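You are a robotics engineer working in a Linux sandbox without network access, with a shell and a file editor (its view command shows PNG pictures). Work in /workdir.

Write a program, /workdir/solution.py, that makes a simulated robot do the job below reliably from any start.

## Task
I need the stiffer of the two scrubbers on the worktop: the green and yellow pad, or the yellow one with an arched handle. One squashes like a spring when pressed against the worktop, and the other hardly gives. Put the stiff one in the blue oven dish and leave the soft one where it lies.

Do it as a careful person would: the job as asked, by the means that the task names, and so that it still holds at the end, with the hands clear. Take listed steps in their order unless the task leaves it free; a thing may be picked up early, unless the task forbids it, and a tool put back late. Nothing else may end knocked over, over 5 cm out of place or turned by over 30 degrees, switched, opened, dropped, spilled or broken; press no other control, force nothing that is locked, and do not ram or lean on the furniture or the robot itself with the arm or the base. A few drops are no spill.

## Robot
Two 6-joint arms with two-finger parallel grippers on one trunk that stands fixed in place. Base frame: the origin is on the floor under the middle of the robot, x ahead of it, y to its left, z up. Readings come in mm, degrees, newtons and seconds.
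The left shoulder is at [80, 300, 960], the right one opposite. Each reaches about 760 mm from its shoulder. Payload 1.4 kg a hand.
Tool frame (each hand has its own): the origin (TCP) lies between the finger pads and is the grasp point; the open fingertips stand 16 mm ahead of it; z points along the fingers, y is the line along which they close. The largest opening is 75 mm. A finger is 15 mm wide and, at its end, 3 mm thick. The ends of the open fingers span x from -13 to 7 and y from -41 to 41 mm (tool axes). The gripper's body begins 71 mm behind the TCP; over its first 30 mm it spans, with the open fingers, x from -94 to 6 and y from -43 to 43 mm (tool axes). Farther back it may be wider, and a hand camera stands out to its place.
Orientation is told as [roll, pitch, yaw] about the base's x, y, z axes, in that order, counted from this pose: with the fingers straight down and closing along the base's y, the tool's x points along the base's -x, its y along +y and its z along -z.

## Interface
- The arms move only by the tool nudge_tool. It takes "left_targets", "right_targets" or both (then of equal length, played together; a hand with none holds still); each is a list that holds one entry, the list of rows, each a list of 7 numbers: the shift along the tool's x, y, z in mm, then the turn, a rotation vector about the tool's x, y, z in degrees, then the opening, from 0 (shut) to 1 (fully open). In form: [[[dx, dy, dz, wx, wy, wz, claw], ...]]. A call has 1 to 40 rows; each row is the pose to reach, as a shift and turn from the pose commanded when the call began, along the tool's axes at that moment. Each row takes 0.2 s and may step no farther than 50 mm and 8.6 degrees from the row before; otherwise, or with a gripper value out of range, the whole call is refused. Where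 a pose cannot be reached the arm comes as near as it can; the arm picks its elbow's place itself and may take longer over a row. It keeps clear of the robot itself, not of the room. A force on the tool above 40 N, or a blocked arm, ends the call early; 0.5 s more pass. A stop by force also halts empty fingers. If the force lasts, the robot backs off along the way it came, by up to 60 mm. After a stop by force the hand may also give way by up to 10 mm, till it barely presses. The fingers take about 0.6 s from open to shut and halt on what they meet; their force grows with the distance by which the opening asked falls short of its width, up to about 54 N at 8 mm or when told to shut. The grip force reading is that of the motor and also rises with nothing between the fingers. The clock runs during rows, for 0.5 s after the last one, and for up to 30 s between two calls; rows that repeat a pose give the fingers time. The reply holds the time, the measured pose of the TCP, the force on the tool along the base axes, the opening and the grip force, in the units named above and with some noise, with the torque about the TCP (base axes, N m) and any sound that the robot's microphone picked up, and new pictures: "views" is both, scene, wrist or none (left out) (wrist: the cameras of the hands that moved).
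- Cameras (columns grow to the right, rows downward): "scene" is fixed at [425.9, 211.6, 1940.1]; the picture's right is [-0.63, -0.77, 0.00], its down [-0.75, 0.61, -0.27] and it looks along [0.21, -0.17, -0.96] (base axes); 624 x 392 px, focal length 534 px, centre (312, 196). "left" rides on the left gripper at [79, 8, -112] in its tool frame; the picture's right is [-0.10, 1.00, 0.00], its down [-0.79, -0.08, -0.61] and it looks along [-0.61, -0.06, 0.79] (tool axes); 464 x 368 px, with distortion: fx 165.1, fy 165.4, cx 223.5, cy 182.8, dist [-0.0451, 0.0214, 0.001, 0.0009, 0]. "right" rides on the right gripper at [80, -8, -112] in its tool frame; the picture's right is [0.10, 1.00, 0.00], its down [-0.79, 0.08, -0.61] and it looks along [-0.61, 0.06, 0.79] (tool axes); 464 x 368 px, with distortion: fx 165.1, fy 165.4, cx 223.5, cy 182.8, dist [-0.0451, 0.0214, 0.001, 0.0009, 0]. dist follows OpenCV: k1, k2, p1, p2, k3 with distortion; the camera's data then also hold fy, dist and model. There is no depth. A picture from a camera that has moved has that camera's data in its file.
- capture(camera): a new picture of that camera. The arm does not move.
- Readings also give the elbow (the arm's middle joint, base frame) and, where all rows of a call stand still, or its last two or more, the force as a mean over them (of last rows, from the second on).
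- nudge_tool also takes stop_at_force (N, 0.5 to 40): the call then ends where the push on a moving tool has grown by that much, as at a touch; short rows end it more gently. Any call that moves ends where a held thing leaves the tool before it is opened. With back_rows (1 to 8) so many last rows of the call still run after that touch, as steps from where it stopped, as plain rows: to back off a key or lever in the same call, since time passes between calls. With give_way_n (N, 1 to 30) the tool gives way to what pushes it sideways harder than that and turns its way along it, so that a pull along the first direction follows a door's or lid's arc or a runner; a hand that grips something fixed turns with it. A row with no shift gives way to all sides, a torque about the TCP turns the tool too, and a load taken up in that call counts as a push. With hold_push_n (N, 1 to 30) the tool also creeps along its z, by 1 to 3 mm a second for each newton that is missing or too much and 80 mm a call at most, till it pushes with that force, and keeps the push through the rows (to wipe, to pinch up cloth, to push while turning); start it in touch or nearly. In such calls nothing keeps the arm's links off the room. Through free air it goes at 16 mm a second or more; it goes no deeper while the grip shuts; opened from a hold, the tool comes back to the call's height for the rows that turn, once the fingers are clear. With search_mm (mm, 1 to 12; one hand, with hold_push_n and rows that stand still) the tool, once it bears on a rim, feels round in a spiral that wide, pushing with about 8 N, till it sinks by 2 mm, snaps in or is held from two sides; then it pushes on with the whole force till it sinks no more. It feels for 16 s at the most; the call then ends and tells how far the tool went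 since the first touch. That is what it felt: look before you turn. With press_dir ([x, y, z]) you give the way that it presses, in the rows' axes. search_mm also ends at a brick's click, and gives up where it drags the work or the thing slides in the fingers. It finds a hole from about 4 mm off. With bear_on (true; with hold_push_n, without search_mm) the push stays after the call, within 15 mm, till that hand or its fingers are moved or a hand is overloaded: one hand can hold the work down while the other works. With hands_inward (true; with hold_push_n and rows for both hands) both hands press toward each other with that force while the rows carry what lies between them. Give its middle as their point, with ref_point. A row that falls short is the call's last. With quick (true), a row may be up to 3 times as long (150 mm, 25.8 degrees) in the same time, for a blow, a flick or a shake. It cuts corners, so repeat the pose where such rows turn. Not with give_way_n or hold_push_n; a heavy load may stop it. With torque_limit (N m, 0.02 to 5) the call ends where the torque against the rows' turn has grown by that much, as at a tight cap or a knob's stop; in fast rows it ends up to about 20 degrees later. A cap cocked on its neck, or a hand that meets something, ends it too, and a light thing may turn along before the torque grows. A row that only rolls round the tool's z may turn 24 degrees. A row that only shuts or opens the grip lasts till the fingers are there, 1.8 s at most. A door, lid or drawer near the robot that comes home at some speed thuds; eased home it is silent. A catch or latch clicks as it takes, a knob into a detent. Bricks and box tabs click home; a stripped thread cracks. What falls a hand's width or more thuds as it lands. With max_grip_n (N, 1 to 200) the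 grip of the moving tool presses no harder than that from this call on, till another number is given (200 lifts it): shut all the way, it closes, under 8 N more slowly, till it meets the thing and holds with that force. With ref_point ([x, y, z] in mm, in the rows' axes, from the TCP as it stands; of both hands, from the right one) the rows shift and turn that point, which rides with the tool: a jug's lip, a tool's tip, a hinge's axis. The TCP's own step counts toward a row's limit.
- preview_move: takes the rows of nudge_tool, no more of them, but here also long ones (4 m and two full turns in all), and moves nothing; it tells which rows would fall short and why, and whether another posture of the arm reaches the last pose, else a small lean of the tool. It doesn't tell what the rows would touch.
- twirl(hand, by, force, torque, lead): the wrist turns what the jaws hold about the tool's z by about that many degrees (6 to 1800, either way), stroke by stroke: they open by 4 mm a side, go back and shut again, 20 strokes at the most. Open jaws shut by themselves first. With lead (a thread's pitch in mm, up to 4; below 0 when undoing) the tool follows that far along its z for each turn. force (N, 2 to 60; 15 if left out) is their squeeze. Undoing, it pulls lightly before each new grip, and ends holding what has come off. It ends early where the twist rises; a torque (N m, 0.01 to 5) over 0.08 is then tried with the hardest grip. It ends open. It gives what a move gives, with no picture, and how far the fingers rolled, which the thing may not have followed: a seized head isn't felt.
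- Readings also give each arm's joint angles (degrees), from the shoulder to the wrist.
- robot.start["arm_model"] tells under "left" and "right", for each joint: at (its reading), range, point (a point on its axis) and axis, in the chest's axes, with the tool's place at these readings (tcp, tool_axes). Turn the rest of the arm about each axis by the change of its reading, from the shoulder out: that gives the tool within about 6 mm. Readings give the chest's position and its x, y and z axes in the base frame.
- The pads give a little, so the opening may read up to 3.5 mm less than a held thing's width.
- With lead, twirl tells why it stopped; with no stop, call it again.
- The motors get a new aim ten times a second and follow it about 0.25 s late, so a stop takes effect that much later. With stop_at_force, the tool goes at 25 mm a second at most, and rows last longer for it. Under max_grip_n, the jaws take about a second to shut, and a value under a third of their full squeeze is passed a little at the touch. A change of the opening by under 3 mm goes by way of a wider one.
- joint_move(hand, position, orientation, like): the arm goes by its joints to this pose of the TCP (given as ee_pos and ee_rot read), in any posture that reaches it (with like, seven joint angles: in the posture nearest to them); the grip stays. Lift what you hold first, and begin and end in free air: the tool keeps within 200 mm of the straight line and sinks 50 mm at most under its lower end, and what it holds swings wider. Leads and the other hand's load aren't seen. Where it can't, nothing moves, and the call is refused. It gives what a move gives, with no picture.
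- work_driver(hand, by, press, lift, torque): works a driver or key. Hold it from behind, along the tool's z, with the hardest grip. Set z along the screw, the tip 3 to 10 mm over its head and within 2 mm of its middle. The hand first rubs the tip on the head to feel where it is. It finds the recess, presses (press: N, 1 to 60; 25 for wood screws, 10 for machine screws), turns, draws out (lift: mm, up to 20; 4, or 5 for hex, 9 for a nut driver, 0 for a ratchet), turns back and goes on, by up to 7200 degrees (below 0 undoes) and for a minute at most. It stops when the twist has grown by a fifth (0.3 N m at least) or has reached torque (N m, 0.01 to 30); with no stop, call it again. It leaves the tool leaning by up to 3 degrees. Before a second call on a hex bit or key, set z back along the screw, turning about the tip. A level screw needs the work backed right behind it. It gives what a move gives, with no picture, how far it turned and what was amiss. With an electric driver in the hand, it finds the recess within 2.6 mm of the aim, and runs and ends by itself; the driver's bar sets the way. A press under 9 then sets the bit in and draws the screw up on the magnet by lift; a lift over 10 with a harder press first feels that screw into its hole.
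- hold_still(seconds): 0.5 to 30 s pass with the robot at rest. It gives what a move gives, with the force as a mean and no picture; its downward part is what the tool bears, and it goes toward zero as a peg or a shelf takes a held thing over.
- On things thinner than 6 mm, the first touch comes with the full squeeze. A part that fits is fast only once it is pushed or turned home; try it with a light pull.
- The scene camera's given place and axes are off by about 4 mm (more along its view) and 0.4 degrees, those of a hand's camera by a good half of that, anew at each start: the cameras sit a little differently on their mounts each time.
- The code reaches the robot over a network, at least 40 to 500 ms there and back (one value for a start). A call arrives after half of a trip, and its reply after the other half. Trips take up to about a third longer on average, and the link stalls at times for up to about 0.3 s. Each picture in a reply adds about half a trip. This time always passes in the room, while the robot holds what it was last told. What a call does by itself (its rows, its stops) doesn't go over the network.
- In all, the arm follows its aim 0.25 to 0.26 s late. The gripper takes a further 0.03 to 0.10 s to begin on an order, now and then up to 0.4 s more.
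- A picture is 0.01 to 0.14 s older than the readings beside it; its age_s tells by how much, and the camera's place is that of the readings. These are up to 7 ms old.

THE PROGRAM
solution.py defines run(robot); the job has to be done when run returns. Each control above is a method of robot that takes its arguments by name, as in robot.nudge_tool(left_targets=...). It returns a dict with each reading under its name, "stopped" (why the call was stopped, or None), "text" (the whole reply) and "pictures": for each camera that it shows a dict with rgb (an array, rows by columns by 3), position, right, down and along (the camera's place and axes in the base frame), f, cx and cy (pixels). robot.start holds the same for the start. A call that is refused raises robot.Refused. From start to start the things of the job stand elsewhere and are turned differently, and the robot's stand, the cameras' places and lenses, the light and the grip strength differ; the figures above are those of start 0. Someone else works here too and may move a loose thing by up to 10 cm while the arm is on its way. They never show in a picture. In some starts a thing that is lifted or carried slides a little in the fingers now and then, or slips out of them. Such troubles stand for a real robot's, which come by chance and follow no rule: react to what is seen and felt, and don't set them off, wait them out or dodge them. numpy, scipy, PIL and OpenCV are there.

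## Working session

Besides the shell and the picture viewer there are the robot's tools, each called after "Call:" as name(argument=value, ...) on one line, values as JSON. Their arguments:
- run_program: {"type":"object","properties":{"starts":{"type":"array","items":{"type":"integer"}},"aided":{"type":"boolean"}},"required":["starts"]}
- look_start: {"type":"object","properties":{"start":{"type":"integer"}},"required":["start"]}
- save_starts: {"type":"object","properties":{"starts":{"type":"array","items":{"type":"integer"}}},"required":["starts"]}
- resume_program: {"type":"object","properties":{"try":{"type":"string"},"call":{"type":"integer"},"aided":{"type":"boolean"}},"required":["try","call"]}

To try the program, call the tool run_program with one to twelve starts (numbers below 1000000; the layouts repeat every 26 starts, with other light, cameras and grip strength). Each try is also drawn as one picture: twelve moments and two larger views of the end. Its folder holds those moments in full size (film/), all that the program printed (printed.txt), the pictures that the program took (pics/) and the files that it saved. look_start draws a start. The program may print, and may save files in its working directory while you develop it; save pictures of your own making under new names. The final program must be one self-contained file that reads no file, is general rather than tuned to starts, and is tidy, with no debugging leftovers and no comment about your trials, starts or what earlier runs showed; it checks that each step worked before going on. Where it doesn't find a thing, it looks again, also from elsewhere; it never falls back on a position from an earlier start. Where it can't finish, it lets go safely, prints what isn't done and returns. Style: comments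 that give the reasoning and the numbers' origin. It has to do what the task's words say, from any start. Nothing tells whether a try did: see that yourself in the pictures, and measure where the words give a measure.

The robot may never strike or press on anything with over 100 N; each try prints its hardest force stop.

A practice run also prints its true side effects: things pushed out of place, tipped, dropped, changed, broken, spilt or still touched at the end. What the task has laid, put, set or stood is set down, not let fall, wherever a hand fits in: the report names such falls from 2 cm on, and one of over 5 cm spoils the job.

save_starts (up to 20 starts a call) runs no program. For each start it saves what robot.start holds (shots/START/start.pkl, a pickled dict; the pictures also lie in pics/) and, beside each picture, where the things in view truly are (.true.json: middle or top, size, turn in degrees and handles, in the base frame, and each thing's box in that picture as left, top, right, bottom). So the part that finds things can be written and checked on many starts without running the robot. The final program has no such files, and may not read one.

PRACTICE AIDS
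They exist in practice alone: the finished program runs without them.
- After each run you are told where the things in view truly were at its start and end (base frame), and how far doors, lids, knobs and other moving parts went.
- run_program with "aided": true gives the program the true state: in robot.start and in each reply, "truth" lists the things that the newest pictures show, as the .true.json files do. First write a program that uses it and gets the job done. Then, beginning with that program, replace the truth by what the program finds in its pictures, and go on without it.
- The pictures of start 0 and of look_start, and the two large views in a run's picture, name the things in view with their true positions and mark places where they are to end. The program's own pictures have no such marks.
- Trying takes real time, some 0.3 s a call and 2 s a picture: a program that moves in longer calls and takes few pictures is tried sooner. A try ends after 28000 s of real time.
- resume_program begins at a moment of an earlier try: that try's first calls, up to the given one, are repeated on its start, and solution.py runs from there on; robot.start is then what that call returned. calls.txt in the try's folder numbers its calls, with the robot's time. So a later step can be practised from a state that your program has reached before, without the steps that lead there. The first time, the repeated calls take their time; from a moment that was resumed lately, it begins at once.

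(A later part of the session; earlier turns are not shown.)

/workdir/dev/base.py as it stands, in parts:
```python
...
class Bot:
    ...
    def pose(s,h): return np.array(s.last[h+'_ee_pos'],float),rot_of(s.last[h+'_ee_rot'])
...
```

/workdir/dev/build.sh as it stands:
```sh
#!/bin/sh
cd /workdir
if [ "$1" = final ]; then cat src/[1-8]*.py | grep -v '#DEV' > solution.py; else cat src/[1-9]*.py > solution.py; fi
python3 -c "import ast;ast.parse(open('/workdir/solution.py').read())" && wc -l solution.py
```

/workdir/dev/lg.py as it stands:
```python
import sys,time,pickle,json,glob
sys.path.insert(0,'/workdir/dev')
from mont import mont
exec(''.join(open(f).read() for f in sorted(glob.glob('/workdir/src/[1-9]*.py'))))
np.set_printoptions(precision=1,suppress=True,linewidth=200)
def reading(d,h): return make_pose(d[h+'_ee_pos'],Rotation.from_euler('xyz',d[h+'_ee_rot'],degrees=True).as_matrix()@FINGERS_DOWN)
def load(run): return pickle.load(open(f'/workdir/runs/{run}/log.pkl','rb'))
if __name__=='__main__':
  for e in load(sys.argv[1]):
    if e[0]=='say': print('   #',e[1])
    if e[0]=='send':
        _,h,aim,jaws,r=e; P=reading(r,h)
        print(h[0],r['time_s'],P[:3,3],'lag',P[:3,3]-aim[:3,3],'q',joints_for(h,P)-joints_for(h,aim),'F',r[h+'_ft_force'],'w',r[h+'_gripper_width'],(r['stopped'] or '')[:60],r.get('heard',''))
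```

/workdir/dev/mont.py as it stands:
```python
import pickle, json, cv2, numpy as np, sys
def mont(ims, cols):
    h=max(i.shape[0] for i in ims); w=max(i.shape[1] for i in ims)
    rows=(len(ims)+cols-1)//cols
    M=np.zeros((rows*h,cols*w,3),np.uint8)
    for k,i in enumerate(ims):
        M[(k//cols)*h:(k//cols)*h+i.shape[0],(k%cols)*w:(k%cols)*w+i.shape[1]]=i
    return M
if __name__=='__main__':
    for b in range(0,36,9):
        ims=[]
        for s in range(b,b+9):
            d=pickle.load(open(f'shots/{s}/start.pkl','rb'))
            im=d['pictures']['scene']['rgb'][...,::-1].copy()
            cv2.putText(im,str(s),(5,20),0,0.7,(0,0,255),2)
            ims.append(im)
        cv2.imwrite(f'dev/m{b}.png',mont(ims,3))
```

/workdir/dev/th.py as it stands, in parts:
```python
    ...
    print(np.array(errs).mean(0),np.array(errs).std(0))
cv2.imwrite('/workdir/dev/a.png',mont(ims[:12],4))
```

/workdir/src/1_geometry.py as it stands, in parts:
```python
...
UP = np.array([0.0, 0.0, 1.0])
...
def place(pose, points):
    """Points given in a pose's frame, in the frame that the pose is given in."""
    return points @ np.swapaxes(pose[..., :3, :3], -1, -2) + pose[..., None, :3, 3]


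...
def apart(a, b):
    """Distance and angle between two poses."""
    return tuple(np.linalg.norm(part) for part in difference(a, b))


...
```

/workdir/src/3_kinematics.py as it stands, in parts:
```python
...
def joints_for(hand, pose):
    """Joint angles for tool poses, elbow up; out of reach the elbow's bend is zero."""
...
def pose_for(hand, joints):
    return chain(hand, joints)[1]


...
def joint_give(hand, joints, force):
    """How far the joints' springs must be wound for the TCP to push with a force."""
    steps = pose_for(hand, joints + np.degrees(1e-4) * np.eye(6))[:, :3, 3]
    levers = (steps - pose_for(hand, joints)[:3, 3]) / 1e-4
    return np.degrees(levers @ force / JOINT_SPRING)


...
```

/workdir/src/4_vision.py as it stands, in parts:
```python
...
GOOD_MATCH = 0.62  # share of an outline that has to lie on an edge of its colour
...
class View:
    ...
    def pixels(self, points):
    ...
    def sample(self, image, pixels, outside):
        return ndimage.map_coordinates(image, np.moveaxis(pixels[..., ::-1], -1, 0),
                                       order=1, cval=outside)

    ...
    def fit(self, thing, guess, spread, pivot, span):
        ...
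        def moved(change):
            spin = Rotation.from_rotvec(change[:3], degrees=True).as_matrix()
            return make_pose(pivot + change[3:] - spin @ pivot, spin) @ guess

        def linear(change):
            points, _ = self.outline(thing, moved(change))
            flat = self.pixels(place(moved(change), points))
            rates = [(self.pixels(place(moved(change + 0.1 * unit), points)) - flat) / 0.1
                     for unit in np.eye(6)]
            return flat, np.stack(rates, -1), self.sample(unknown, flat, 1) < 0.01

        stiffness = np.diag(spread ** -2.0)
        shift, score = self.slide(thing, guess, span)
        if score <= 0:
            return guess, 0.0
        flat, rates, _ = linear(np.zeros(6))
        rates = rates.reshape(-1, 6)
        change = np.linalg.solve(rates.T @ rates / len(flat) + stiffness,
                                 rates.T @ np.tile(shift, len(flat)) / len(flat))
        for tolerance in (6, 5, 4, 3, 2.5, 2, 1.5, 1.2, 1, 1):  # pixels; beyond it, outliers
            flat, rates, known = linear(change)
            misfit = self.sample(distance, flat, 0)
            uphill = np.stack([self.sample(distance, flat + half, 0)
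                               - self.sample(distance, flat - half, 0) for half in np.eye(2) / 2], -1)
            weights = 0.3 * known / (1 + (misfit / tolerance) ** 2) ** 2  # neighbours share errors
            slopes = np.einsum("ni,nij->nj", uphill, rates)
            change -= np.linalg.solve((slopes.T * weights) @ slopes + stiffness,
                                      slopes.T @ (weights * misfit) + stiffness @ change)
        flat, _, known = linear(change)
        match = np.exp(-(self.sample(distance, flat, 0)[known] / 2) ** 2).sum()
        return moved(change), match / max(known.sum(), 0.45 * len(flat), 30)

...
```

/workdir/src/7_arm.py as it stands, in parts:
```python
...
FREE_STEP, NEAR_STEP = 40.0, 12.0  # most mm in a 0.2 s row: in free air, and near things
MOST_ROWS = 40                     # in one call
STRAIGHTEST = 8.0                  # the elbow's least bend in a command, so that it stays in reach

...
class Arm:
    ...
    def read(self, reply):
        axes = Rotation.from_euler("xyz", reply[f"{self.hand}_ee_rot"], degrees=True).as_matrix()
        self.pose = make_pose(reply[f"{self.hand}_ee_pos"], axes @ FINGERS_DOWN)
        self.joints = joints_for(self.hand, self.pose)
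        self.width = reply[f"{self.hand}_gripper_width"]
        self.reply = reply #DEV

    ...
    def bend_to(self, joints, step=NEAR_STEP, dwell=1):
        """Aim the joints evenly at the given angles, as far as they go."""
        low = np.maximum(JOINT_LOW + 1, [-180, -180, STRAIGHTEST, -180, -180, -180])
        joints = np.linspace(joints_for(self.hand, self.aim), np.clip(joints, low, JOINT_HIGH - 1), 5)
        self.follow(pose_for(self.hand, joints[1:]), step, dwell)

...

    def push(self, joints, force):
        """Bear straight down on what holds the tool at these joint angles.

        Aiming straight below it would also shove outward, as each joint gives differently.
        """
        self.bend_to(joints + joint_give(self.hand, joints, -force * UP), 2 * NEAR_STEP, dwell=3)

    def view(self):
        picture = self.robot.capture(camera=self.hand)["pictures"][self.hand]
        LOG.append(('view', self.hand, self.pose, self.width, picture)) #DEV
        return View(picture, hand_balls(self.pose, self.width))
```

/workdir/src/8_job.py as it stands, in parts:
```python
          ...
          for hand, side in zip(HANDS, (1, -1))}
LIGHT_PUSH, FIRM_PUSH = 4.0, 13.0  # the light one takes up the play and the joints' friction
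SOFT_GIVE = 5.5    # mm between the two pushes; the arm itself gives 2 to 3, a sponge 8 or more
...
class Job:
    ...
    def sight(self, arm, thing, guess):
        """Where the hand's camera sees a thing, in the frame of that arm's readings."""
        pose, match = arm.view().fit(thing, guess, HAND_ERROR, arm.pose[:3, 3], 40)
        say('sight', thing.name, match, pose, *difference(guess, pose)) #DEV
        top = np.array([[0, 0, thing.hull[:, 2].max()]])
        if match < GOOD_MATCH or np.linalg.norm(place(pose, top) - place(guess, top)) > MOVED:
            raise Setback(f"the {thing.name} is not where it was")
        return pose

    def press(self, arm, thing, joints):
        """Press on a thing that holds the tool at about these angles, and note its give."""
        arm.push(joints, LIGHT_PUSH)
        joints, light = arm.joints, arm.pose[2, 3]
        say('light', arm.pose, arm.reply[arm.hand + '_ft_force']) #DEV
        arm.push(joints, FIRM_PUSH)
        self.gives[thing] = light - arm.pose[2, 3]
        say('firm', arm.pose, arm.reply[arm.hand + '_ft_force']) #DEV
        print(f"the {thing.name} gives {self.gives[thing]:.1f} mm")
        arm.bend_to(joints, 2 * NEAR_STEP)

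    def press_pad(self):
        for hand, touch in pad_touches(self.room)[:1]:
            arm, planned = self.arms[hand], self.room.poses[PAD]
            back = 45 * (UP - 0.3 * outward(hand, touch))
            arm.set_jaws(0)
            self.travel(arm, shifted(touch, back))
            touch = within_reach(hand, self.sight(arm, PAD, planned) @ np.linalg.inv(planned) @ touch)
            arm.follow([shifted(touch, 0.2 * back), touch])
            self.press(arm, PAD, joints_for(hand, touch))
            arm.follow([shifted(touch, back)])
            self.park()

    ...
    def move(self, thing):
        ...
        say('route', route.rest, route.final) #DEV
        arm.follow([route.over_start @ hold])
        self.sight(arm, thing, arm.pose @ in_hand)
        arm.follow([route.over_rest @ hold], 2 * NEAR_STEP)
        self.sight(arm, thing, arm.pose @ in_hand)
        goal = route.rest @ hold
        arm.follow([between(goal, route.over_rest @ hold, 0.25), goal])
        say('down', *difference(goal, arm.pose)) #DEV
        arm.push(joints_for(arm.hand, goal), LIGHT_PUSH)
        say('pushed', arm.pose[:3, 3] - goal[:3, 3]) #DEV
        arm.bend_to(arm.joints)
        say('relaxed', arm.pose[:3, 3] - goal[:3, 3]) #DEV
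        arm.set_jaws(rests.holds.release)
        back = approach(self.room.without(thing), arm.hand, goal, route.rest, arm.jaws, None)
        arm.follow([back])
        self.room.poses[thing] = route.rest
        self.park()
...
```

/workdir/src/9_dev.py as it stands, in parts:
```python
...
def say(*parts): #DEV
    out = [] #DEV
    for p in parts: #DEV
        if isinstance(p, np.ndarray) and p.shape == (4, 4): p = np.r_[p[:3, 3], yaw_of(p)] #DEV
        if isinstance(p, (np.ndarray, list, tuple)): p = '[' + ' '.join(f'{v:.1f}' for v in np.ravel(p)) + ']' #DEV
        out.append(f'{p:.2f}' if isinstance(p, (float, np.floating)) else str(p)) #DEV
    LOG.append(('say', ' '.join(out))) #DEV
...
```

```bash
cd /workdir && python3 - <<'EOF'
s=open('src/7_arm.py').read()
a=s.index('    def push('); b=s.index('    def view(')
s=s[:a]+'''    def push(self, joints, share):
        """Bear straight down on what holds the tool at these angles; gives the force.

        The share is that of the hardest push which the arm does not take for being
        blocked. Aiming straight below would also shove outward, as the joints give unevenly.
        """
        newton = joint_give(self.hand, joints, -UP)
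        lag = np.array(apart(pose_for(self.hand, joints), pose_for(self.hand, joints + newton)))
        self.bend_to(joints + newton * share * (MOST_LAG / lag).min(), 2 * NEAR_STEP, dwell=3)
        return apart(self.pose, self.aim)[0] / lag[0]

'''+s[b:]
s=s.replace('''STRAIGHTEST = 8.0 ''','''MOST_LAG = np.array([54.0, 9.0])    # a tool that ends 60 mm or 10 degrees short counts as blocked
STRAIGHTEST = 8.0 ''')
open('src/7_arm.py','w').write(s)
s=open('src/8_job.py').read()
a=s.index('        arm.push(joints, LIGHT_PUSH)'); b=s.index('    def press_pad')
s=s[:a]+'''        light = arm.push(joints, LIGHT_PUSH)
        joints, height = arm.joints, arm.pose[2, 3]
        firm = arm.push(joints, 1)
        self.gives[thing] = (height - arm.pose[2, 3]) / (firm - light)
        say('press', thing.name, light, firm, height - arm.pose[2, 3]) #DEV
        print(f"the {thing.name} gives {self.gives[thing]:.2f} mm per newton")
        arm.bend_to(joints, 2 * NEAR_STEP)

'''+s[b:]
s=s.replace("LIGHT_PUSH, FIRM_PUSH = 4.0, 13.0  # the light one takes up","LIGHT_PUSH = 0.4  # takes up")
s=s.replace("arm.push(joints_for(arm.hand, goal), LIGHT_PUSH)","arm.push(joints_for(arm.hand, goal), 0.6)")
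open('src/8_job.py','w').write(s)
EOF
dev/build.sh
```

```text
1090 solution.py
```

Call:
run_program(starts=[2,5,13])

```text
start 2: the program ran to its end; ended at 62 s after 31 calls; force stops 0; side effects: none; picture: runs/009_start2/film.png
truly, at the start (base frame, mm): scrubbing brush middle [617.0, -31.0, 952.0], turned 141.0 degrees; baking dish top [635.0, 285.0, 916.0], turned -77.0 degrees; oven dish middle [635.0, 285.0, 940.0], turned -77.0 degrees; pantry cupboard left door middle [544.0, -239.0, 483.0], turned to 0.0 degrees (shut 0.0, open 100.0)
truly, at the end (base frame, mm): scrubbing brush middle [611.0, 308.0, 958.0], turned 140.0 degrees; baking dish top [635.0, 285.0, 916.0], turned -77.0 degrees; oven dish middle [635.0, 285.0, 940.0], turned -77.0 degrees
truly, parts that move: pantry cupboard left door turns from 0 (shut) to 100 (open) degrees: 0 at the start, 0 to 0 on the way, 0 at the end; blender rotor turns from 0 (shut) to 360 (open) degrees: 0 at the start, 0 to 0 on the way, 0 at the end
the brush gives 0.36 mm per newton

start 5: the program ran to its end; ended at 96 s after 40 calls; force stops 0; side effects: none; picture: runs/009_start5/film.png
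truly, at the start (base frame, mm): scrubbing brush middle [565.0, -376.0, 952.0], turned 146.0 degrees; baking dish top [571.0, 117.0, 916.0], turned -84.0 degrees; oven dish middle [571.0, 117.0, 940.0], turned -84.0 degrees
truly, at the end (base frame, mm): scrubbing brush middle [573.0, 65.0, 958.0], turned -121.0 degrees; baking dish top [571.0, 117.0, 916.0], turned -84.0 degrees; oven dish middle [571.0, 117.0, 940.0], turned -84.0 degrees
truly, parts that move: blender rotor turns from 0 (shut) to 360 (open) degrees: 0 at the start, 0 to 0 on the way, 0 at the end; front right burner knob turns from 0 (shut) to 245 (open) degrees: 230 at the start, 230 to 230 on the way, 230 at the end; back right burner knob turns from 0 (shut) to 245 (open) degrees: 0 at the start, 0 to 0 on the way, 0 at the end
the pad gives 1.68 mm per newton
the brush gives 0.27 mm per newton

start 13: the program ran to its end; ended at 56 s after 21 calls; force stops 0; side effects: none; picture: runs/009_start13/film.png
truly, at the start (base frame, mm): scrubbing brush middle [578.0, -243.0, 952.0], turned 62.0 degrees; baking dish top [610.0, 293.0, 916.0], turned 90.0 degrees; oven dish middle [610.0, 293.0, 940.0], turned 90.0 degrees; pantry cupboard left door middle [494.0, -239.0, 483.0], turned to 0.0 degrees (shut 0.0, open 100.0); sponge middle [720.0, 33.0, 926.0]; spice jar middle [815.0, -280.0, 960.0], turned 110.0 degrees; lid middle [815.0, -280.0, 1004.0], turned 110.0 degrees; honey jar middle [800.0, 480.0, 958.0], turned 90.0 degrees; blender plug middle [830.0, 247.0, 978.0], turned 0.0 degrees
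truly, at the end (base frame, mm): scrubbing brush middle [578.0, -243.0, 952.0], turned 62.0 degrees; baking dish top [610.0, 293.0, 916.0], turned 90.0 degrees; lid middle [815.0, -280.0, 1004.0], turned 110.0 degrees; spice jar middle [815.0, -280.0, 960.0], turned 110.0 degrees; oven dish middle [610.0, 293.0, 940.0], turned 90.0 degrees; sponge middle [718.0, 34.0, 926.0]; salt shaker middle [900.0, -350.0, 954.0], turned 90.0 degrees; front right burner knob middle [817.0, -515.0, 926.0], turned to 230.0 degrees (shut 0.0, open 245.0); blender rotor middle [893.0, -46.0, 942.0], turned to 0.0 degrees (shut 0.0, open 360.0); back right burner knob middle [817.0, -615.0, 926.0], turned to 0.0 degrees (shut 0.0, open 245.0)
truly, parts that move: pantry cupboard left door turns from 0 (shut) to 100 (open) degrees: 0 at the start, 0 to 0 on the way, 0 at the end; blender rotor turns from 0 (shut) to 360 (open) degrees: 0 at the start, 0 to 0 on the way, 0 at the end; front right burner knob turns from 0 (shut) to 245 (open) degrees: 230 at the start, 230 to 230 on the way, 230 at the end; back right burner knob turns from 0 (shut) to 245 (open) degrees: 0 at the start, 0 to 0 on the way, 0 at the end
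the pad gives 2.34 mm per newton
not done: the brush is not where it was
```

```bash
cd /workdir && cat > dev/vw.py <<'EOF'
import sys; sys.path.insert(0,'/workdir/dev')
from lg import *
ims=[]
for run in sys.argv[1:]:
    run,_,sel=run.partition(':'); L=load(run); out=[]
    for i,e in enumerate(L):
        if e[0] in('view','scene'):
            im=np.ascontiguousarray(np.asarray(e[-1]['rgb'])[...,::-1]); im=cv2.resize(im,(464,368 if e[0]=='view' else 291)); im=np.pad(im,((0,368-len(im)),(0,0),(0,0)))
            nxt=L[i+1][1][:50] if i+1<len(L) and L[i+1][0]=='say' else ''
            cv2.putText(im,f'{run} #{len(out)}',(2,15),0,.5,(0,0,255)); cv2.putText(im,nxt,(2,360),0,.45,(0,255,255)); out.append(im)
    ims+=eval(f'out[{sel or ":"}]')
cv2.imwrite('/workdir/dev/a.png',mont(ims[:16],4))
EOF
cat runs/009_start5/say.txt; python3 dev/lg.py 009_start13 | tail -12; python3 dev/vw.py 009_start13 009_start5:1:
```

```text
survey brush 0.97 [567.9 -386.6 910.0 145.7]
survey pad 0.97 [725.0 -163.4 910.0 89.9]
survey dish 0.88 [577.3 105.4 910.0 96.2]
sight pad 0.99 [717.0 -148.2 914.8 90.9] [15.1 8.0 4.8] [0.5 -0.2 1.0]
press pad 1.36 4.10 4.60
survey brush 0.98 [567.9 -386.6 910.0 145.7]
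survey pad 0.98 [725.5 -163.1 910.0 90.0]
survey dish 0.89 [577.3 105.3 910.0 96.2]
pick r c1.5 s18 t-52 b10 w0
sight brush 0.73 [566.3 -374.8 908.6 146.4] [7.9 -8.8 -1.4] [-0.5 -2.4 0.7]
sight brush 0.88 [563.0 -375.3 907.9 146.3] [2.5 2.2 -0.7] [0.4 0.0 -0.1]
sight brush 0.71 [564.9 -377.4 908.0 146.7] [-2.7 0.6 0.2] [0.8 1.1 0.4]
before shut [2.1 -0.7 -0.9] [-0.4 1.2 0.6]
shut 26.00
sight brush 0.75 [565.4 -377.0 908.4 146.4] [-0.2 -0.6 0.4] [-0.3 0.2 -0.4]
press brush 2.64 6.74 1.10
sight brush 0.73 [565.9 -375.9 908.3 146.4] [0.4 -1.1 -0.1] [-0.6 0.1 0.1]
route [569.7 64.3 916.0 -119.8] True
sight brush 0.75 [560.6 -375.3 987.3 146.8] [-0.7 0.5 0.2] [0.8 -0.6 0.2]
sight brush 0.85 [546.9 41.7 987.0 -121.5] [2.3 2.7 -1.3] [0.7 -2.2 -1.0]
down [-2.1 -1.1 -6.0] [0.2 0.3 0.5]
pushed [0.1 -1.0 2.8]
relaxed [1.1 -0.6 4.0]
survey brush 0.92 [580.0 53.6 910.0 -122.1]
survey pad 0.98 [725.5 -163.0 910.0 89.8]
survey dish 0.89 [577.4 105.1 910.0 96.0]
l 38.9 [ 332.8  337.6 1063.9] lag [ 2.7 -1.   1.7] q [-0.4  0.1 -0.4 -0.3  0.1  0.1] F [2.4, 0.5, 2.0] w 0.0  
l 41.1 [ 303.6  341.  1061.5] lag [3.6 1.  1.5] q [ 0.1  0.3 -0.4 -0.5 -0.2  0.8] F [3.1, 0.1, 2.0] w 0.0  
   # survey brush 0.99 [579.3 -248.7 910.0 62.2]
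   # survey pad 0.94 [717.9 28.4 910.0 89.9]
   # survey dish 0.93 [607.6 288.6 910.0 90.0]
   # pick r c3.9 s-8 t52 b0 w0
r 46.9 [ 301.4 -341.  1057.9] lag [ 1.4 -1.  -2.1] q [-0.1  0.5  0.  -0.2 -0.2  0.3] F [0.5, 1.0, -0.3] w 74.9  
r 52.8 [ 569.7 -267.3 1045.8] lag [-0.9 -2.1  2.8] q [-0.1 -0.4  0.   0.  -0.5  0.7] F [-7.5, 0.5, -3.2] w 74.9  
   # sight brush 0.67 [573.2 -245.1 908.0 62.3] [0.4 7.1 -2.0] [1.4 -1.3 0.2]
r 54.7 [ 569.5 -261.9 1004.9] lag [ 1.3 -1.7 -5.7] q [-0.1  1.2 -1.1  0.9 -0.4 -0.2] F [6.3, -1.6, 2.3] w 74.9  
r 55.7 [ 567.8 -260.8 1009. ] lag [ 1.1 -2.3 -7.3] q [-0.1  1.  -0.4  0.3 -0.4 -0.1] F [5.8, -0.6, 2.0] w 74.9  
   # sight brush 0.45 [574.5 -248.2 905.0 61.5] [-2.2 -2.6 -2.9] [-1.1 4.0 -0.8]
```

View /workdir/dev/a.png

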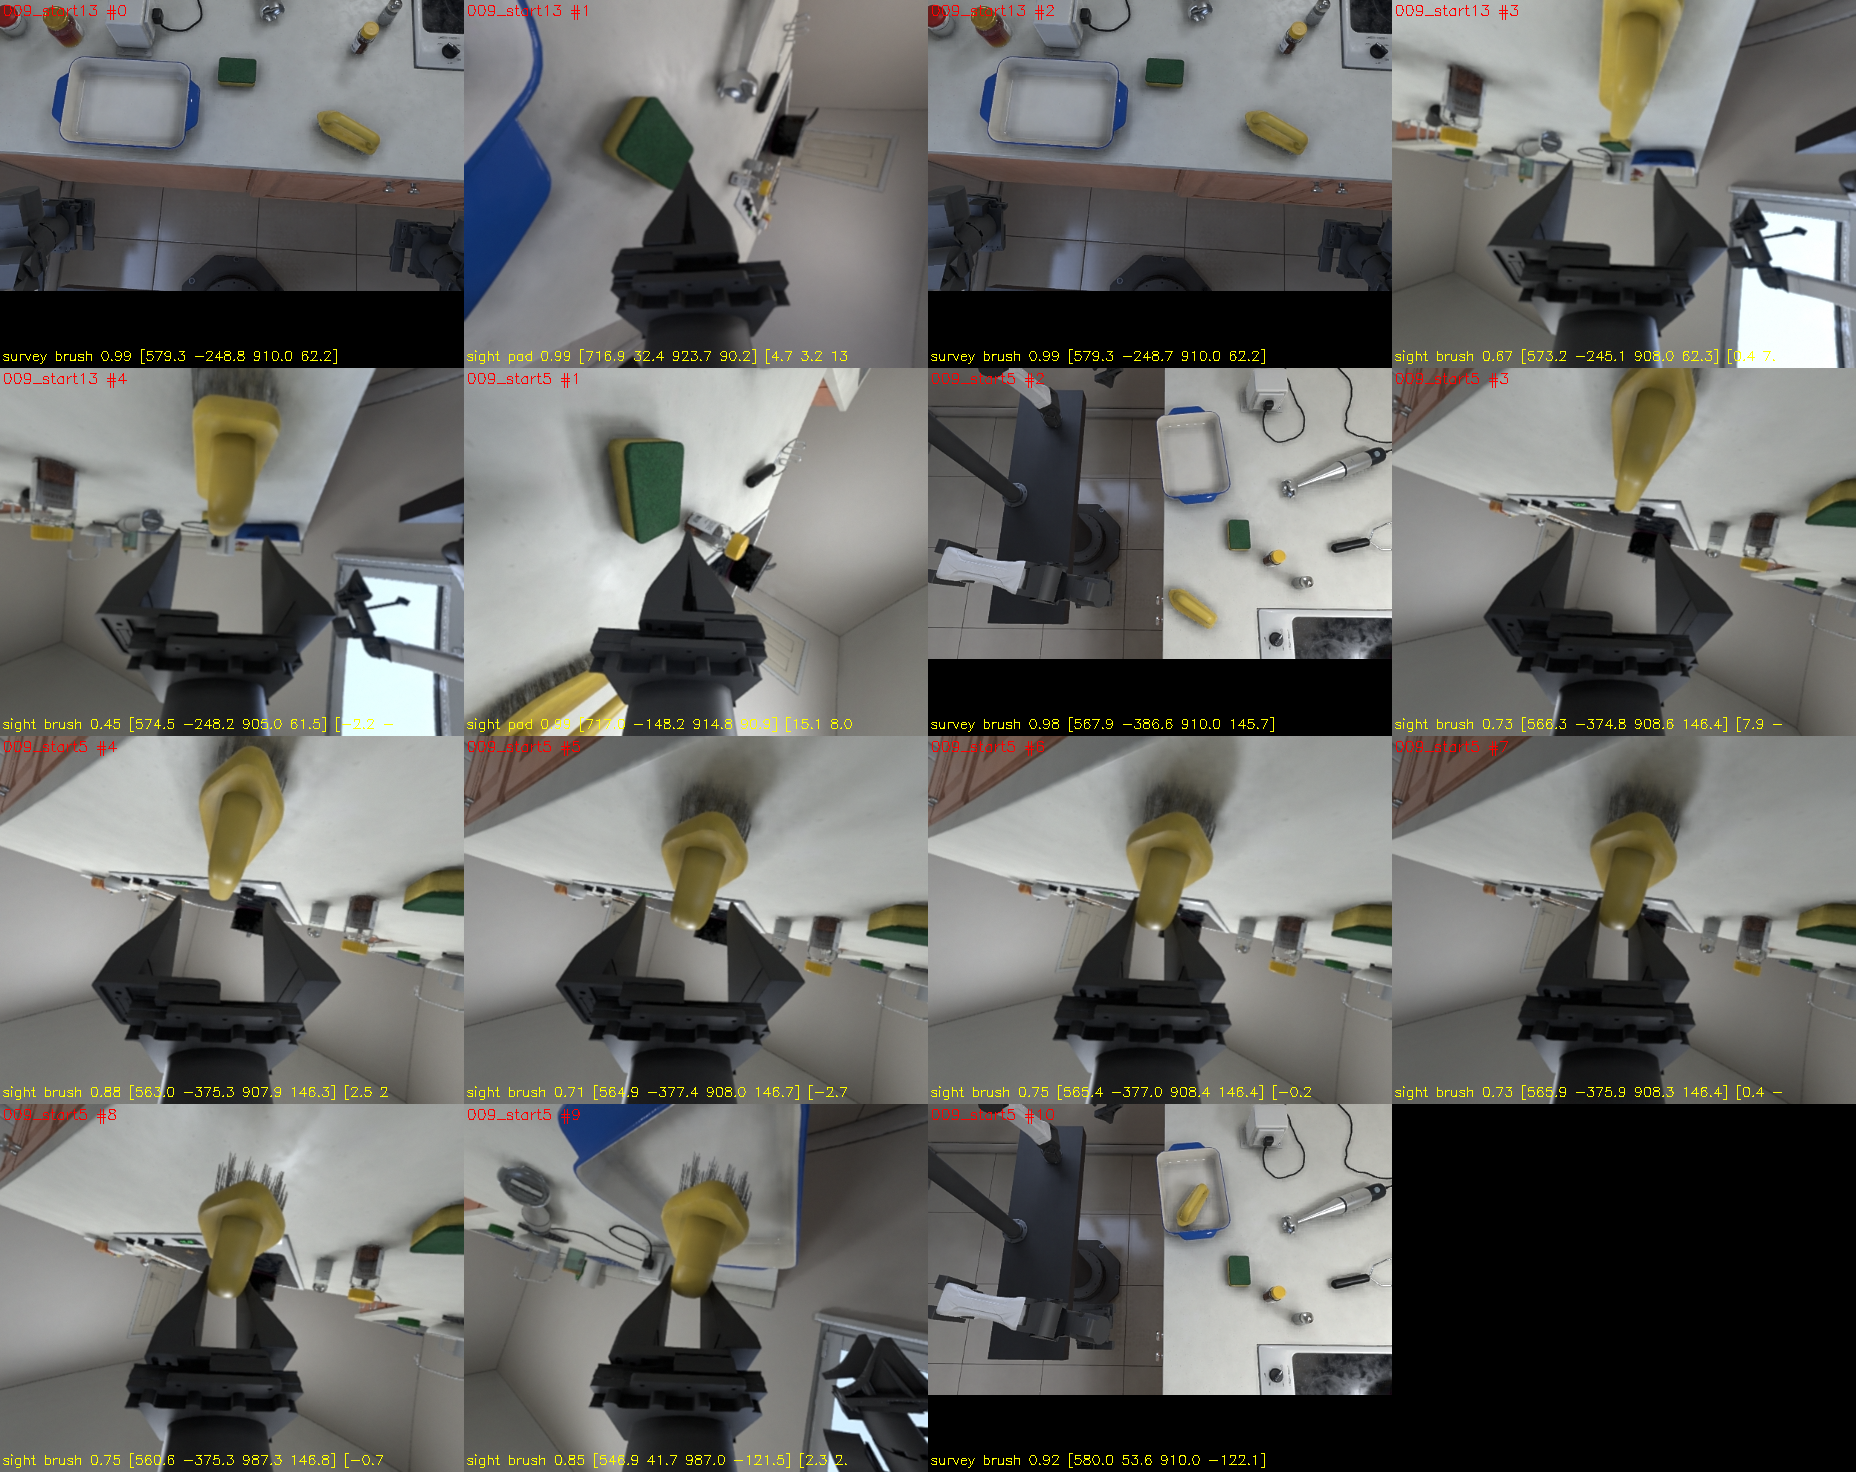

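```bash
cd /workdir && python3 - <<'EOF'
s=open('src/4_vision.py').read()
s=s.replace('''            flat = self.pixels(place(moved(change), points))
            rates = [(self.pixels(place(moved(change + 0.1 * unit), points)) - flat) / 0.1
                     for unit in np.eye(6)]
            return flat, np.stack(rates, -1), self.sample(unknown, flat, 1) < 0.01
''','''            placed = place(moved(change), points)
            flat = self.pixels(placed)
            rates = [(self.pixels(place(moved(change + 0.1 * unit), points)) - flat) / 0.1
                     for unit in np.eye(6)]
            # An edge is uncertain by a pixel, and by a millimetre of the thing's shape.
            blur = np.maximum(1, self.focal[0] / np.maximum((placed - self.eye) @ self.axes[2], 20))
            return flat, np.stack(rates, -1), self.sample(unknown, flat, 1) < 0.01, blur
''')
s=s.replace("flat, rates, _ = linear(np.zeros(6))","flat, rates, _, _ = linear(np.zeros(6))")
s=s.replace('''  # pixels; beyond it, outliers
            flat, rates, known = linear(change)
            misfit = self.sample(distance, flat, 0)
''','''  # in blurs; beyond it, outliers
            flat, rates, known, blur = linear(change)
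            misfit = self.sample(distance, flat, 0) / blur
''')
s=s.replace('slopes = np.einsum("ni,nij->nj", uphill, rates)','slopes = np.einsum("ni,nij->nj", uphill, rates) / blur[:, None]')
s=s.replace('''        flat, _, known = linear(change)
        match = np.exp(-(self.sample(distance, flat, 0)[known] / 2) ** 2).sum()''','''        flat, _, known, blur = linear(change)
        match = np.exp(-(self.sample(distance, flat, 0) / blur / 2) ** 2)[known].sum()''')
open('src/4_vision.py','w').write(s)
s=open('src/8_job.py').read()
s=s.replace("if match < GOOD_MATCH or np.linalg","if match < 0.4 or np.linalg")
open('src/8_job.py','w').write(s)
EOF
dev/build.sh
```

```text
1093 solution.py
```

Call:
run_program(starts=[13,0,3,7,18,21])

```text
start 13: the program ran to its end; ended at 145 s after 72 calls; force stops 0; side effects: none; picture: runs/010_start13/film.png
truly, at the start (base frame, mm): scrubbing brush middle [578.0, -243.0, 952.0], turned 62.0 degrees; baking dish top [610.0, 293.0, 916.0], turned 90.0 degrees; oven dish middle [610.0, 293.0, 940.0], turned 90.0 degrees; pantry cupboard left door middle [494.0, -239.0, 483.0], turned to 0.0 degrees (shut 0.0, open 100.0); sponge middle [720.0, 33.0, 926.0]; spice jar middle [815.0, -280.0, 960.0], turned 110.0 degrees; lid middle [815.0, -280.0, 1004.0], turned 110.0 degrees; honey jar middle [800.0, 480.0, 958.0], turned 90.0 degrees; blender plug middle [830.0, 247.0, 978.0], turned 0.0 degrees
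truly, at the end (base frame, mm): scrubbing brush middle [604.0, 251.0, 958.0], turned 41.0 degrees; baking dish top [610.0, 293.0, 916.0], turned 90.0 degrees; oven dish middle [610.0, 293.0, 940.0], turned 90.0 degrees
truly, parts that move: pantry cupboard left door turns from 0 (shut) to 100 (open) degrees: 0 at the start, 0 to 0 on the way, 0 at the end; blender rotor turns from 0 (shut) to 360 (open) degrees: 0 at the start, 0 to 0 on the way, 0 at the end; front right burner knob turns from 0 (shut) to 245 (open) degrees: 230 at the start, 230 to 230 on the way, 230 at the end; back right burner knob turns from 0 (shut) to 245 (open) degrees: 0 at the start, 0 to 0 on the way, 0 at the end
the pad gives 2.15 mm per newton
the brush gives 0.35 mm per newton

start 0: the program ran to its end; ended at 104 s after 55 calls; force stops 0; side effects: none; picture: runs/010_start0/film.png
truly, at the start (base frame, mm): scrubbing brush middle [690.0, -169.0, 952.0], turned 64.0 degrees; baking dish top [727.0, 324.0, 916.0], turned 91.0 degrees; oven dish middle [727.0, 324.0, 940.0], turned 91.0 degrees
truly, at the end (base frame, mm): scrubbing brush middle [729.0, 340.0, 958.0], turned 15.0 degrees; baking dish top [727.0, 324.0, 916.0], turned 91.0 degrees; oven dish middle [727.0, 324.0, 940.0], turned 91.0 degrees
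truly, parts that move: blender rotor turns from 0 (shut) to 360 (open) degrees: 0 at the start, 0 to 0 on the way, 0 at the end; front right burner knob turns from 0 (shut) to 245 (open) degrees: 230 at the start, 230 to 230 on the way, 230 at the end; dial turns from 0 (shut) to 355 (open) degrees: 0 at the start, 0 to 0 on the way, 0 at the end
the brush gives 0.49 mm per newton

start 3: the program ran to its end; ended at 56 s after 18 calls; force stops 0; side effects: none; picture: runs/010_start3/film.png
truly, at the start (base frame, mm): scrubbing brush middle [684.0, -153.0, 952.0], turned 81.0 degrees; baking dish top [641.0, 349.0, 916.0], turned 80.0 degrees; oven dish middle [641.0, 349.0, 940.0], turned 80.0 degrees; pantry cupboard left door middle [544.0, -189.0, 483.0], turned to 0.0 degrees (shut 0.0, open 100.0)
truly, at the end (base frame, mm): scrubbing brush middle [596.0, -193.0, 952.0], turned 78.0 degrees; baking dish top [641.0, 349.0, 916.0], turned 80.0 degrees; lid middle [865.0, -230.0, 1004.0], turned 110.0 degrees; spice jar middle [865.0, -230.0, 960.0], turned 110.0 degrees; sponge middle [769.0, 29.0, 926.0]; salt shaker middle [950.0, -300.0, 954.0], turned 90.0 degrees; blender rotor middle [943.0, 4.0, 942.0], turned to 0.0 degrees (shut 0.0, open 360.0); oven dish middle [641.0, 349.0, 940.0], turned 80.0 degrees
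truly, parts that move: pantry cupboard left door turns from 0 (shut) to 100 (open) degrees: 0 at the start, 0 to 0 on the way, 0 at the end; blender rotor turns from 0 (shut) to 360 (open) degrees: 0 at the start, 0 to 0 on the way, 0 at the end; front right burner knob turns from 0 (shut) to 245 (open) degrees: 230 at the start, 230 to 230 on the way, 230 at the end; back right burner knob turns from 0 (shut) to 245 (open) degrees: 0 at the start, 0 to 0 on the way, 0 at the end
the pad gives 3.31 mm per newton
not done: the brush is not where it was

start 7: the program ran to its end; ended at 98 s after 41 calls; force stops 0; side effects: none; picture: runs/010_start7/film.png
truly, at the start (base frame, mm): scrubbing brush middle [530.0, -308.0, 952.0], turned -94.0 degrees; baking dish top [619.0, 129.0, 916.0], turned 82.0 degrees; oven dish middle [619.0, 129.0, 940.0], turned 82.0 degrees; honey jar middle [800.0, 480.0, 958.0], turned 90.0 degrees
truly, at the end (base frame, mm): scrubbing brush middle [599.0, 87.0, 958.0], turned -133.0 degrees; baking dish top [619.0, 129.0, 916.0], turned 82.0 degrees; oven dish middle [619.0, 129.0, 940.0], turned 82.0 degrees
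truly, parts that move: blender rotor turns from 0 (shut) to 360 (open) degrees: 0 at the start, 0 to 0 on the way, 0 at the end; front right burner knob turns from 0 (shut) to 245 (open) degrees: 230 at the start, 230 to 230 on the way, 230 at the end; back right burner knob turns from 0 (shut) to 245 (open) degrees: 0 at the start, 0 to 0 on the way, 0 at the end
the pad gives 2.20 mm per newton
the brush gives 0.40 mm per newton

start 18: the program ran to its end; ended at 153 s after 64 calls; force stops 0; side effects: none; picture: runs/010_start18/film.png
truly, at the start (base frame, mm): scrubbing brush middle [733.0, -136.0, 952.0], turned -119.0 degrees; baking dish top [643.0, 414.0, 916.0], turned 98.0 degrees; oven dish middle [643.0, 414.0, 940.0], turned 98.0 degrees; sponge middle [770.0, 123.0, 926.0]; pantry cupboard left door middle [544.0, -239.0, 483.0], turned to 0.0 degrees (shut 0.0, open 100.0)
truly, at the end (base frame, mm): scrubbing brush middle [638.0, 357.0, 958.0], turned -130.0 degrees; baking dish top [643.0, 414.0, 916.0], turned 98.0 degrees; oven dish middle [643.0, 414.0, 940.0], turned 98.0 degrees
truly, parts that move: pantry cupboard left door turns from 0 (shut) to 100 (open) degrees: 0 at the start, 0 to 0 on the way, 0 at the end; blender rotor turns from 0 (shut) to 360 (open) degrees: 0 at the start, 0 to 0 on the way, 0 at the end; front right burner knob turns from 0 (shut) to 245 (open) degrees: 230 at the start, 230 to 230 on the way, 230 at the end; dial turns from 0 (shut) to 355 (open) degrees: 0 at the start, 0 to 0 on the way, 0 at the end
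the pad gives 1.49 mm per newton
the brush gives 0.67 mm per newton

start 21: the program ran to its end; ended at 101 s after 41 calls; force stops 0; side effects: none; picture: runs/010_start21/film.png
truly, at the start (base frame, mm): scrubbing brush middle [613.0, -299.0, 952.0], turned 180.0 degrees; baking dish top [487.0, 168.0, 916.0], turned 7.0 degrees; oven dish middle [487.0, 168.0, 940.0], turned 7.0 degrees; blender plug middle [680.0, 347.0, 978.0], turned 0.0 degrees; lid middle [650.0, 580.0, 1002.0], turned 90.0 degrees; front right burner knob middle [667.0, -415.0, 926.0], turned to 230.0 degrees (shut 0.0, open 245.0); back right burner knob middle [667.0, -515.0, 926.0], turned to 0.0 degrees (shut 0.0, open 245.0)
truly, at the end (base frame, mm): scrubbing brush middle [479.0, 119.0, 942.0], turned -160.0 degrees; oven dish middle [487.0, 168.0, 940.0], turned 7.0 degrees; sponge middle [569.0, -123.0, 926.0]; blender plug middle [680.0, 347.0, 978.0], turned 0.0 degrees; front right burner knob middle [667.0, -415.0, 926.0], turned to 230.0 degrees (shut 0.0, open 245.0); lid middle [665.0, -180.0, 1004.0], turned 110.0 degrees; spice jar middle [665.0, -180.0, 960.0], turned 110.0 degrees; back right burner knob middle [667.0, -515.0, 926.0], turned to 0.0 degrees (shut 0.0, open 245.0); lid middle [650.0, 580.0, 1002.0], turned 90.0 degrees; honey jar middle [650.0, 580.0, 958.0], turned 90.0 degrees
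truly, parts that move: front right burner knob turns from 0 (shut) to 245 (open) degrees: 230 at the start, 230 to 230 on the way, 230 at the end; back right burner knob turns from 0 (shut) to 245 (open) degrees: 0 at the start, 0 to 0 on the way, 0 at the end; blender rotor turns from 0 (shut) to 360 (open) degrees: 0 at the start, 0 to 0 on the way, 0 at the end
the pad gives 1.82 mm per newton
the brush gives 2.17 mm per newton
```

```bash
cd /workdir; for s in 21 0 18 7 3; do echo == $s; grep -v "survey [pd]" runs/010_start$s/say.txt; done; python3 dev/vw.py 010_start21:3: 010_start18:3:11
```

```text
== 21
survey brush 0.98 [617.5 -303.9 910.0 -179.9]
sight pad 0.99 [568.4 -115.7 923.3 90.9] [10.8 5.4 13.3] [-1.1 -1.9 1.1]
press pad 1.62 6.40 8.70
survey brush 0.99 [617.5 -303.8 910.0 -179.9]
pick r c3.1 s18 t-45 b10 w-27
sight brush 0.91 [616.4 -290.9 918.7 -179.6] [1.1 -12.9 8.7] [-1.7 0.6 0.3]
sight brush 0.95 [615.6 -291.9 919.4 -179.8] [0.8 1.0 0.7] [-0.0 -0.0 -0.2]
sight brush 0.92 [614.3 -296.1 918.5 179.6] [1.3 4.2 -0.8] [-0.3 -0.3 -0.6]
before shut [-1.8 -1.4 -1.3] [0.1 -0.2 -0.2]
shut 24.40
sight brush 0.59 [625.5 -277.9 923.6 155.4] [0.5 -29.6 4.4] [-5.5 -0.5 2.8]
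press brush 2.77 5.85 6.70
sight brush 0.56 [627.7 -271.5 918.4 155.0] [-4.4 -11.3 -1.3] [-4.0 -1.5 -0.6]
route [450.6 146.9 916.0 -137.0] True
sight brush 0.66 [543.7 -273.5 1040.1 155.3] [0.7 -1.2 -1.9] [-2.4 -1.9 -0.6]
sight brush 0.55 [436.7 124.3 997.4 -141.8] [-3.0 2.1 -1.8] [-2.4 0.2 -4.1]
down [-6.6 -1.2 0.4] [0.2 -1.3 0.5]
pushed [2.4 1.7 2.6]
relaxed [2.8 1.2 3.9]
survey brush 0.75 [480.6 102.8 910.0 -171.6]
== 0
survey brush 0.96 [695.8 -163.1 910.0 64.1]
survey brush 0.95 [695.9 -163.1 910.0 64.1]
pick r c9.7 s-40 t58 b0 w-27
sight brush 0.91 [693.8 -171.4 906.8 61.9] [-8.4 -1.8 -3.2] [-1.4 1.9 -2.2]
sight brush 0.85 [695.9 -168.0 906.2 62.3] [4.0 -0.2 -0.5] [0.4 0.2 0.4]
sight brush 0.70 [700.7 -162.6 904.3 62.6] [7.1 -1.8 -1.7] [0.2 -0.9 0.4]
before shut [0.8 0.2 2.6] [-0.1 -0.0 0.2]
shut 25.50
sight brush 0.83 [709.7 -179.6 905.9 36.6] [-7.0 -0.9 1.2] [-0.8 2.6 1.0]
press brush 2.10 5.19 1.50
sight brush 0.84 [709.1 -181.4 905.9 36.6] [-1.0 0.4 -0.6] [-0.2 0.4 0.2]
route [660.0 -40.0 910.0 0.0] False
sight brush 0.83 [701.5 -181.9 929.9 36.7] [-0.2 0.2 0.3] [0.5 -0.1 0.0]
sight brush 0.95 [654.4 -45.0 915.6 -0.8] [0.6 -0.6 -11.8] [-0.7 -3.0 -1.5]
down [-18.8 0.5 -7.1] [-0.8 -2.0 1.0]
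pushed [3.6 1.3 18.3]
relaxed [3.2 0.3 20.8]
survey brush 0.94 [670.6 -34.9 910.0 0.4]
pick l c3.6 s-40 t58 b-20 w0
sight brush 0.91 [662.9 -38.8 907.6 0.3] [-7.7 -3.8 -2.4] [0.1 1.8 -0.1]
sight brush 0.85 [665.4 -38.2 905.6 0.0] [2.5 0.5 -1.9] [1.9 0.7 -0.3]
sight brush 0.82 [669.5 -35.1 905.3 1.9] [4.2 3.1 -0.2] [0.8 -0.3 1.9]
before shut [1.2 -0.7 -0.4] [0.1 0.2 0.2]
shut 25.80
sight brush 0.79 [666.6 -33.3 906.7 3.6] [-2.9 2.0 1.2] [-0.2 0.4 1.6]
route [729.4 347.2 916.0 18.6] True
sight brush 0.85 [612.6 -9.6 967.5 2.9] [-5.4 -2.6 -2.7] [-1.7 3.1 -0.6]
sight brush 0.94 [719.3 339.2 977.7 16.9] [-3.9 -4.4 -2.5] [-2.3 2.6 -2.0]
down [1.3 -0.8 1.9] [-0.3 0.1 0.0]
pushed [0.4 -1.0 -2.9]
relaxed [0.9 -1.9 -2.0]
survey brush 0.95 [735.9 344.8 910.0 15.6]
== 18
survey brush 0.98 [736.3 -145.9 910.0 -118.8]
sight pad 0.99 [768.6 123.7 908.9 89.6] [6.9 5.2 -1.1] [0.7 -0.3 0.1]
press pad 1.40 3.61 3.30
survey brush 0.98 [736.3 -145.9 910.0 -118.8]
pick r c10.3 s18 t-58 b20 w-27
sight brush 0.95 [728.0 -129.9 901.3 -120.6] [-10.0 -14.9 -8.7] [-2.9 -1.8 -1.8]
sight brush 0.89 [730.0 -130.2 901.2 -120.4] [-0.7 1.9 -0.0] [0.1 0.2 0.1]
sight brush 0.80 [730.5 -130.4 900.1 -118.9] [-0.2 0.6 -1.1] [-0.6 -0.9 1.5]
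before shut [-0.8 2.2 -1.2] [0.0 -3.0 0.3]
shut 25.60
sight brush 0.86 [735.8 -129.1 901.4 -144.8] [-3.0 -6.3 1.7] [0.7 0.3 1.2]
press brush 1.75 4.29 1.70
sight brush 0.85 [736.1 -130.1 901.4 -144.6] [0.3 0.0 -0.3] [0.2 -0.5 -0.1]
route [620.0 60.0 910.0 -150.0] False
sight brush 0.85 [724.8 -132.8 906.3 -144.6] [-0.3 -0.1 0.5] [-0.1 0.1 0.0]
sight brush 0.80 [615.5 54.7 924.2 -149.5] [0.2 0.1 0.5] [0.2 -0.1 -0.0]
down [-2.2 -1.3 0.6] [0.0 -0.1 -0.3]
pushed [1.3 -0.4 0.8]
relaxed [2.0 -1.1 1.7]
survey brush 0.96 [626.3 47.4 910.0 -149.1]
pick l c2.3 s18 t-58 b10 w-14
sight brush 0.93 [625.5 60.4 912.2 -149.7] [-6.0 -11.6 2.2] [-1.8 -0.4 -0.6]
sight brush 0.91 [627.2 61.9 911.3 -149.2] [-2.3 -0.4 -0.9] [0.2 -1.1 0.4]
sight brush 0.86 [627.5 61.9 910.8 -149.0] [-0.2 0.2 -0.4] [-0.8 0.0 0.2]
before shut [1.0 1.4 0.3] [0.6 -0.0 -0.7]
shut 26.10
sight brush 0.90 [630.4 58.9 911.1 -163.4] [-1.4 -0.6 0.5] [0.1 0.4 -0.4]
route [636.6 363.8 916.0 -130.3] True
sight brush 0.92 [601.6 72.1 976.8 -163.0] [-0.1 0.3 -0.3] [0.7 -0.1 0.3]
sight brush 0.95 [629.1 359.2 988.9 -130.3] [1.4 0.2 -1.4] [0.4 -1.1 0.5]
down [-0.1 -3.2 1.7] [0.0 -0.1 0.2]
pushed [2.7 -1.1 -1.2]
relaxed [1.9 -1.8 0.0]
survey brush 0.73 [640.0 350.7 910.0 -130.0]
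== 7
survey brush 0.97 [523.5 -307.2 910.0 -94.6]
sight pad 0.99 [718.4 -174.6 916.9 88.7] [3.3 -1.1 6.9] [-1.3 -1.0 -0.8]
press pad 1.55 4.14 5.70
survey brush 0.96 [523.4 -307.3 910.0 -94.6]
pick r c3.1 s18 t-58 b20 w-14
sight brush 0.86 [529.0 -311.7 912.2 -95.7] [4.0 5.9 2.2] [0.1 -0.6 -1.1]
sight brush 0.80 [528.3 -310.1 911.1 -95.3] [-1.6 -0.9 -1.1] [-0.8 -1.8 0.4]
sight brush 0.81 [527.9 -310.4 909.9 -95.1] [0.3 -0.4 -1.1] [-0.5 -0.2 0.2]
before shut [-1.5 -0.1 -0.9] [0.5 -0.4 -0.3]
shut 25.80
sight brush 0.84 [532.5 -307.3 910.9 -108.8] [-3.9 -1.0 1.2] [-0.6 1.6 0.4]
press brush 2.79 7.05 1.70
sight brush 0.82 [532.7 -307.9 911.1 -108.3] [-0.3 -0.1 0.3] [0.1 0.3 0.1]
route [596.1 91.7 916.0 -134.8] True
sight brush 0.83 [528.8 -308.3 992.4 -108.5] [0.9 0.3 -0.5] [0.5 -0.8 -0.1]
sight brush 0.89 [571.9 72.9 989.1 -134.8] [0.8 0.4 -0.3] [0.3 -0.7 -0.3]
down [-4.5 -1.2 -6.0] [-0.3 0.1 -0.2]
pushed [-1.3 -0.0 3.7]
relaxed [-1.2 0.4 4.9]
survey brush 0.93 [596.3 89.4 910.0 -134.0]
== 3
survey brush 0.96 [674.5 -153.5 910.0 80.5]
sight pad 0.99 [769.4 29.2 902.2 89.8] [-0.3 -6.9 -7.8] [2.9 -0.2 -0.8]
press pad 1.45 3.36 6.30
survey brush 0.96 [674.6 -153.5 910.0 80.5]
pick r c6.5 s-24 t58 b-20 w-14
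sight brush 0.12 [688.9 -163.8 905.2 77.9] [-7.9 -15.9 -4.8] [-1.5 1.5 -2.6]
```

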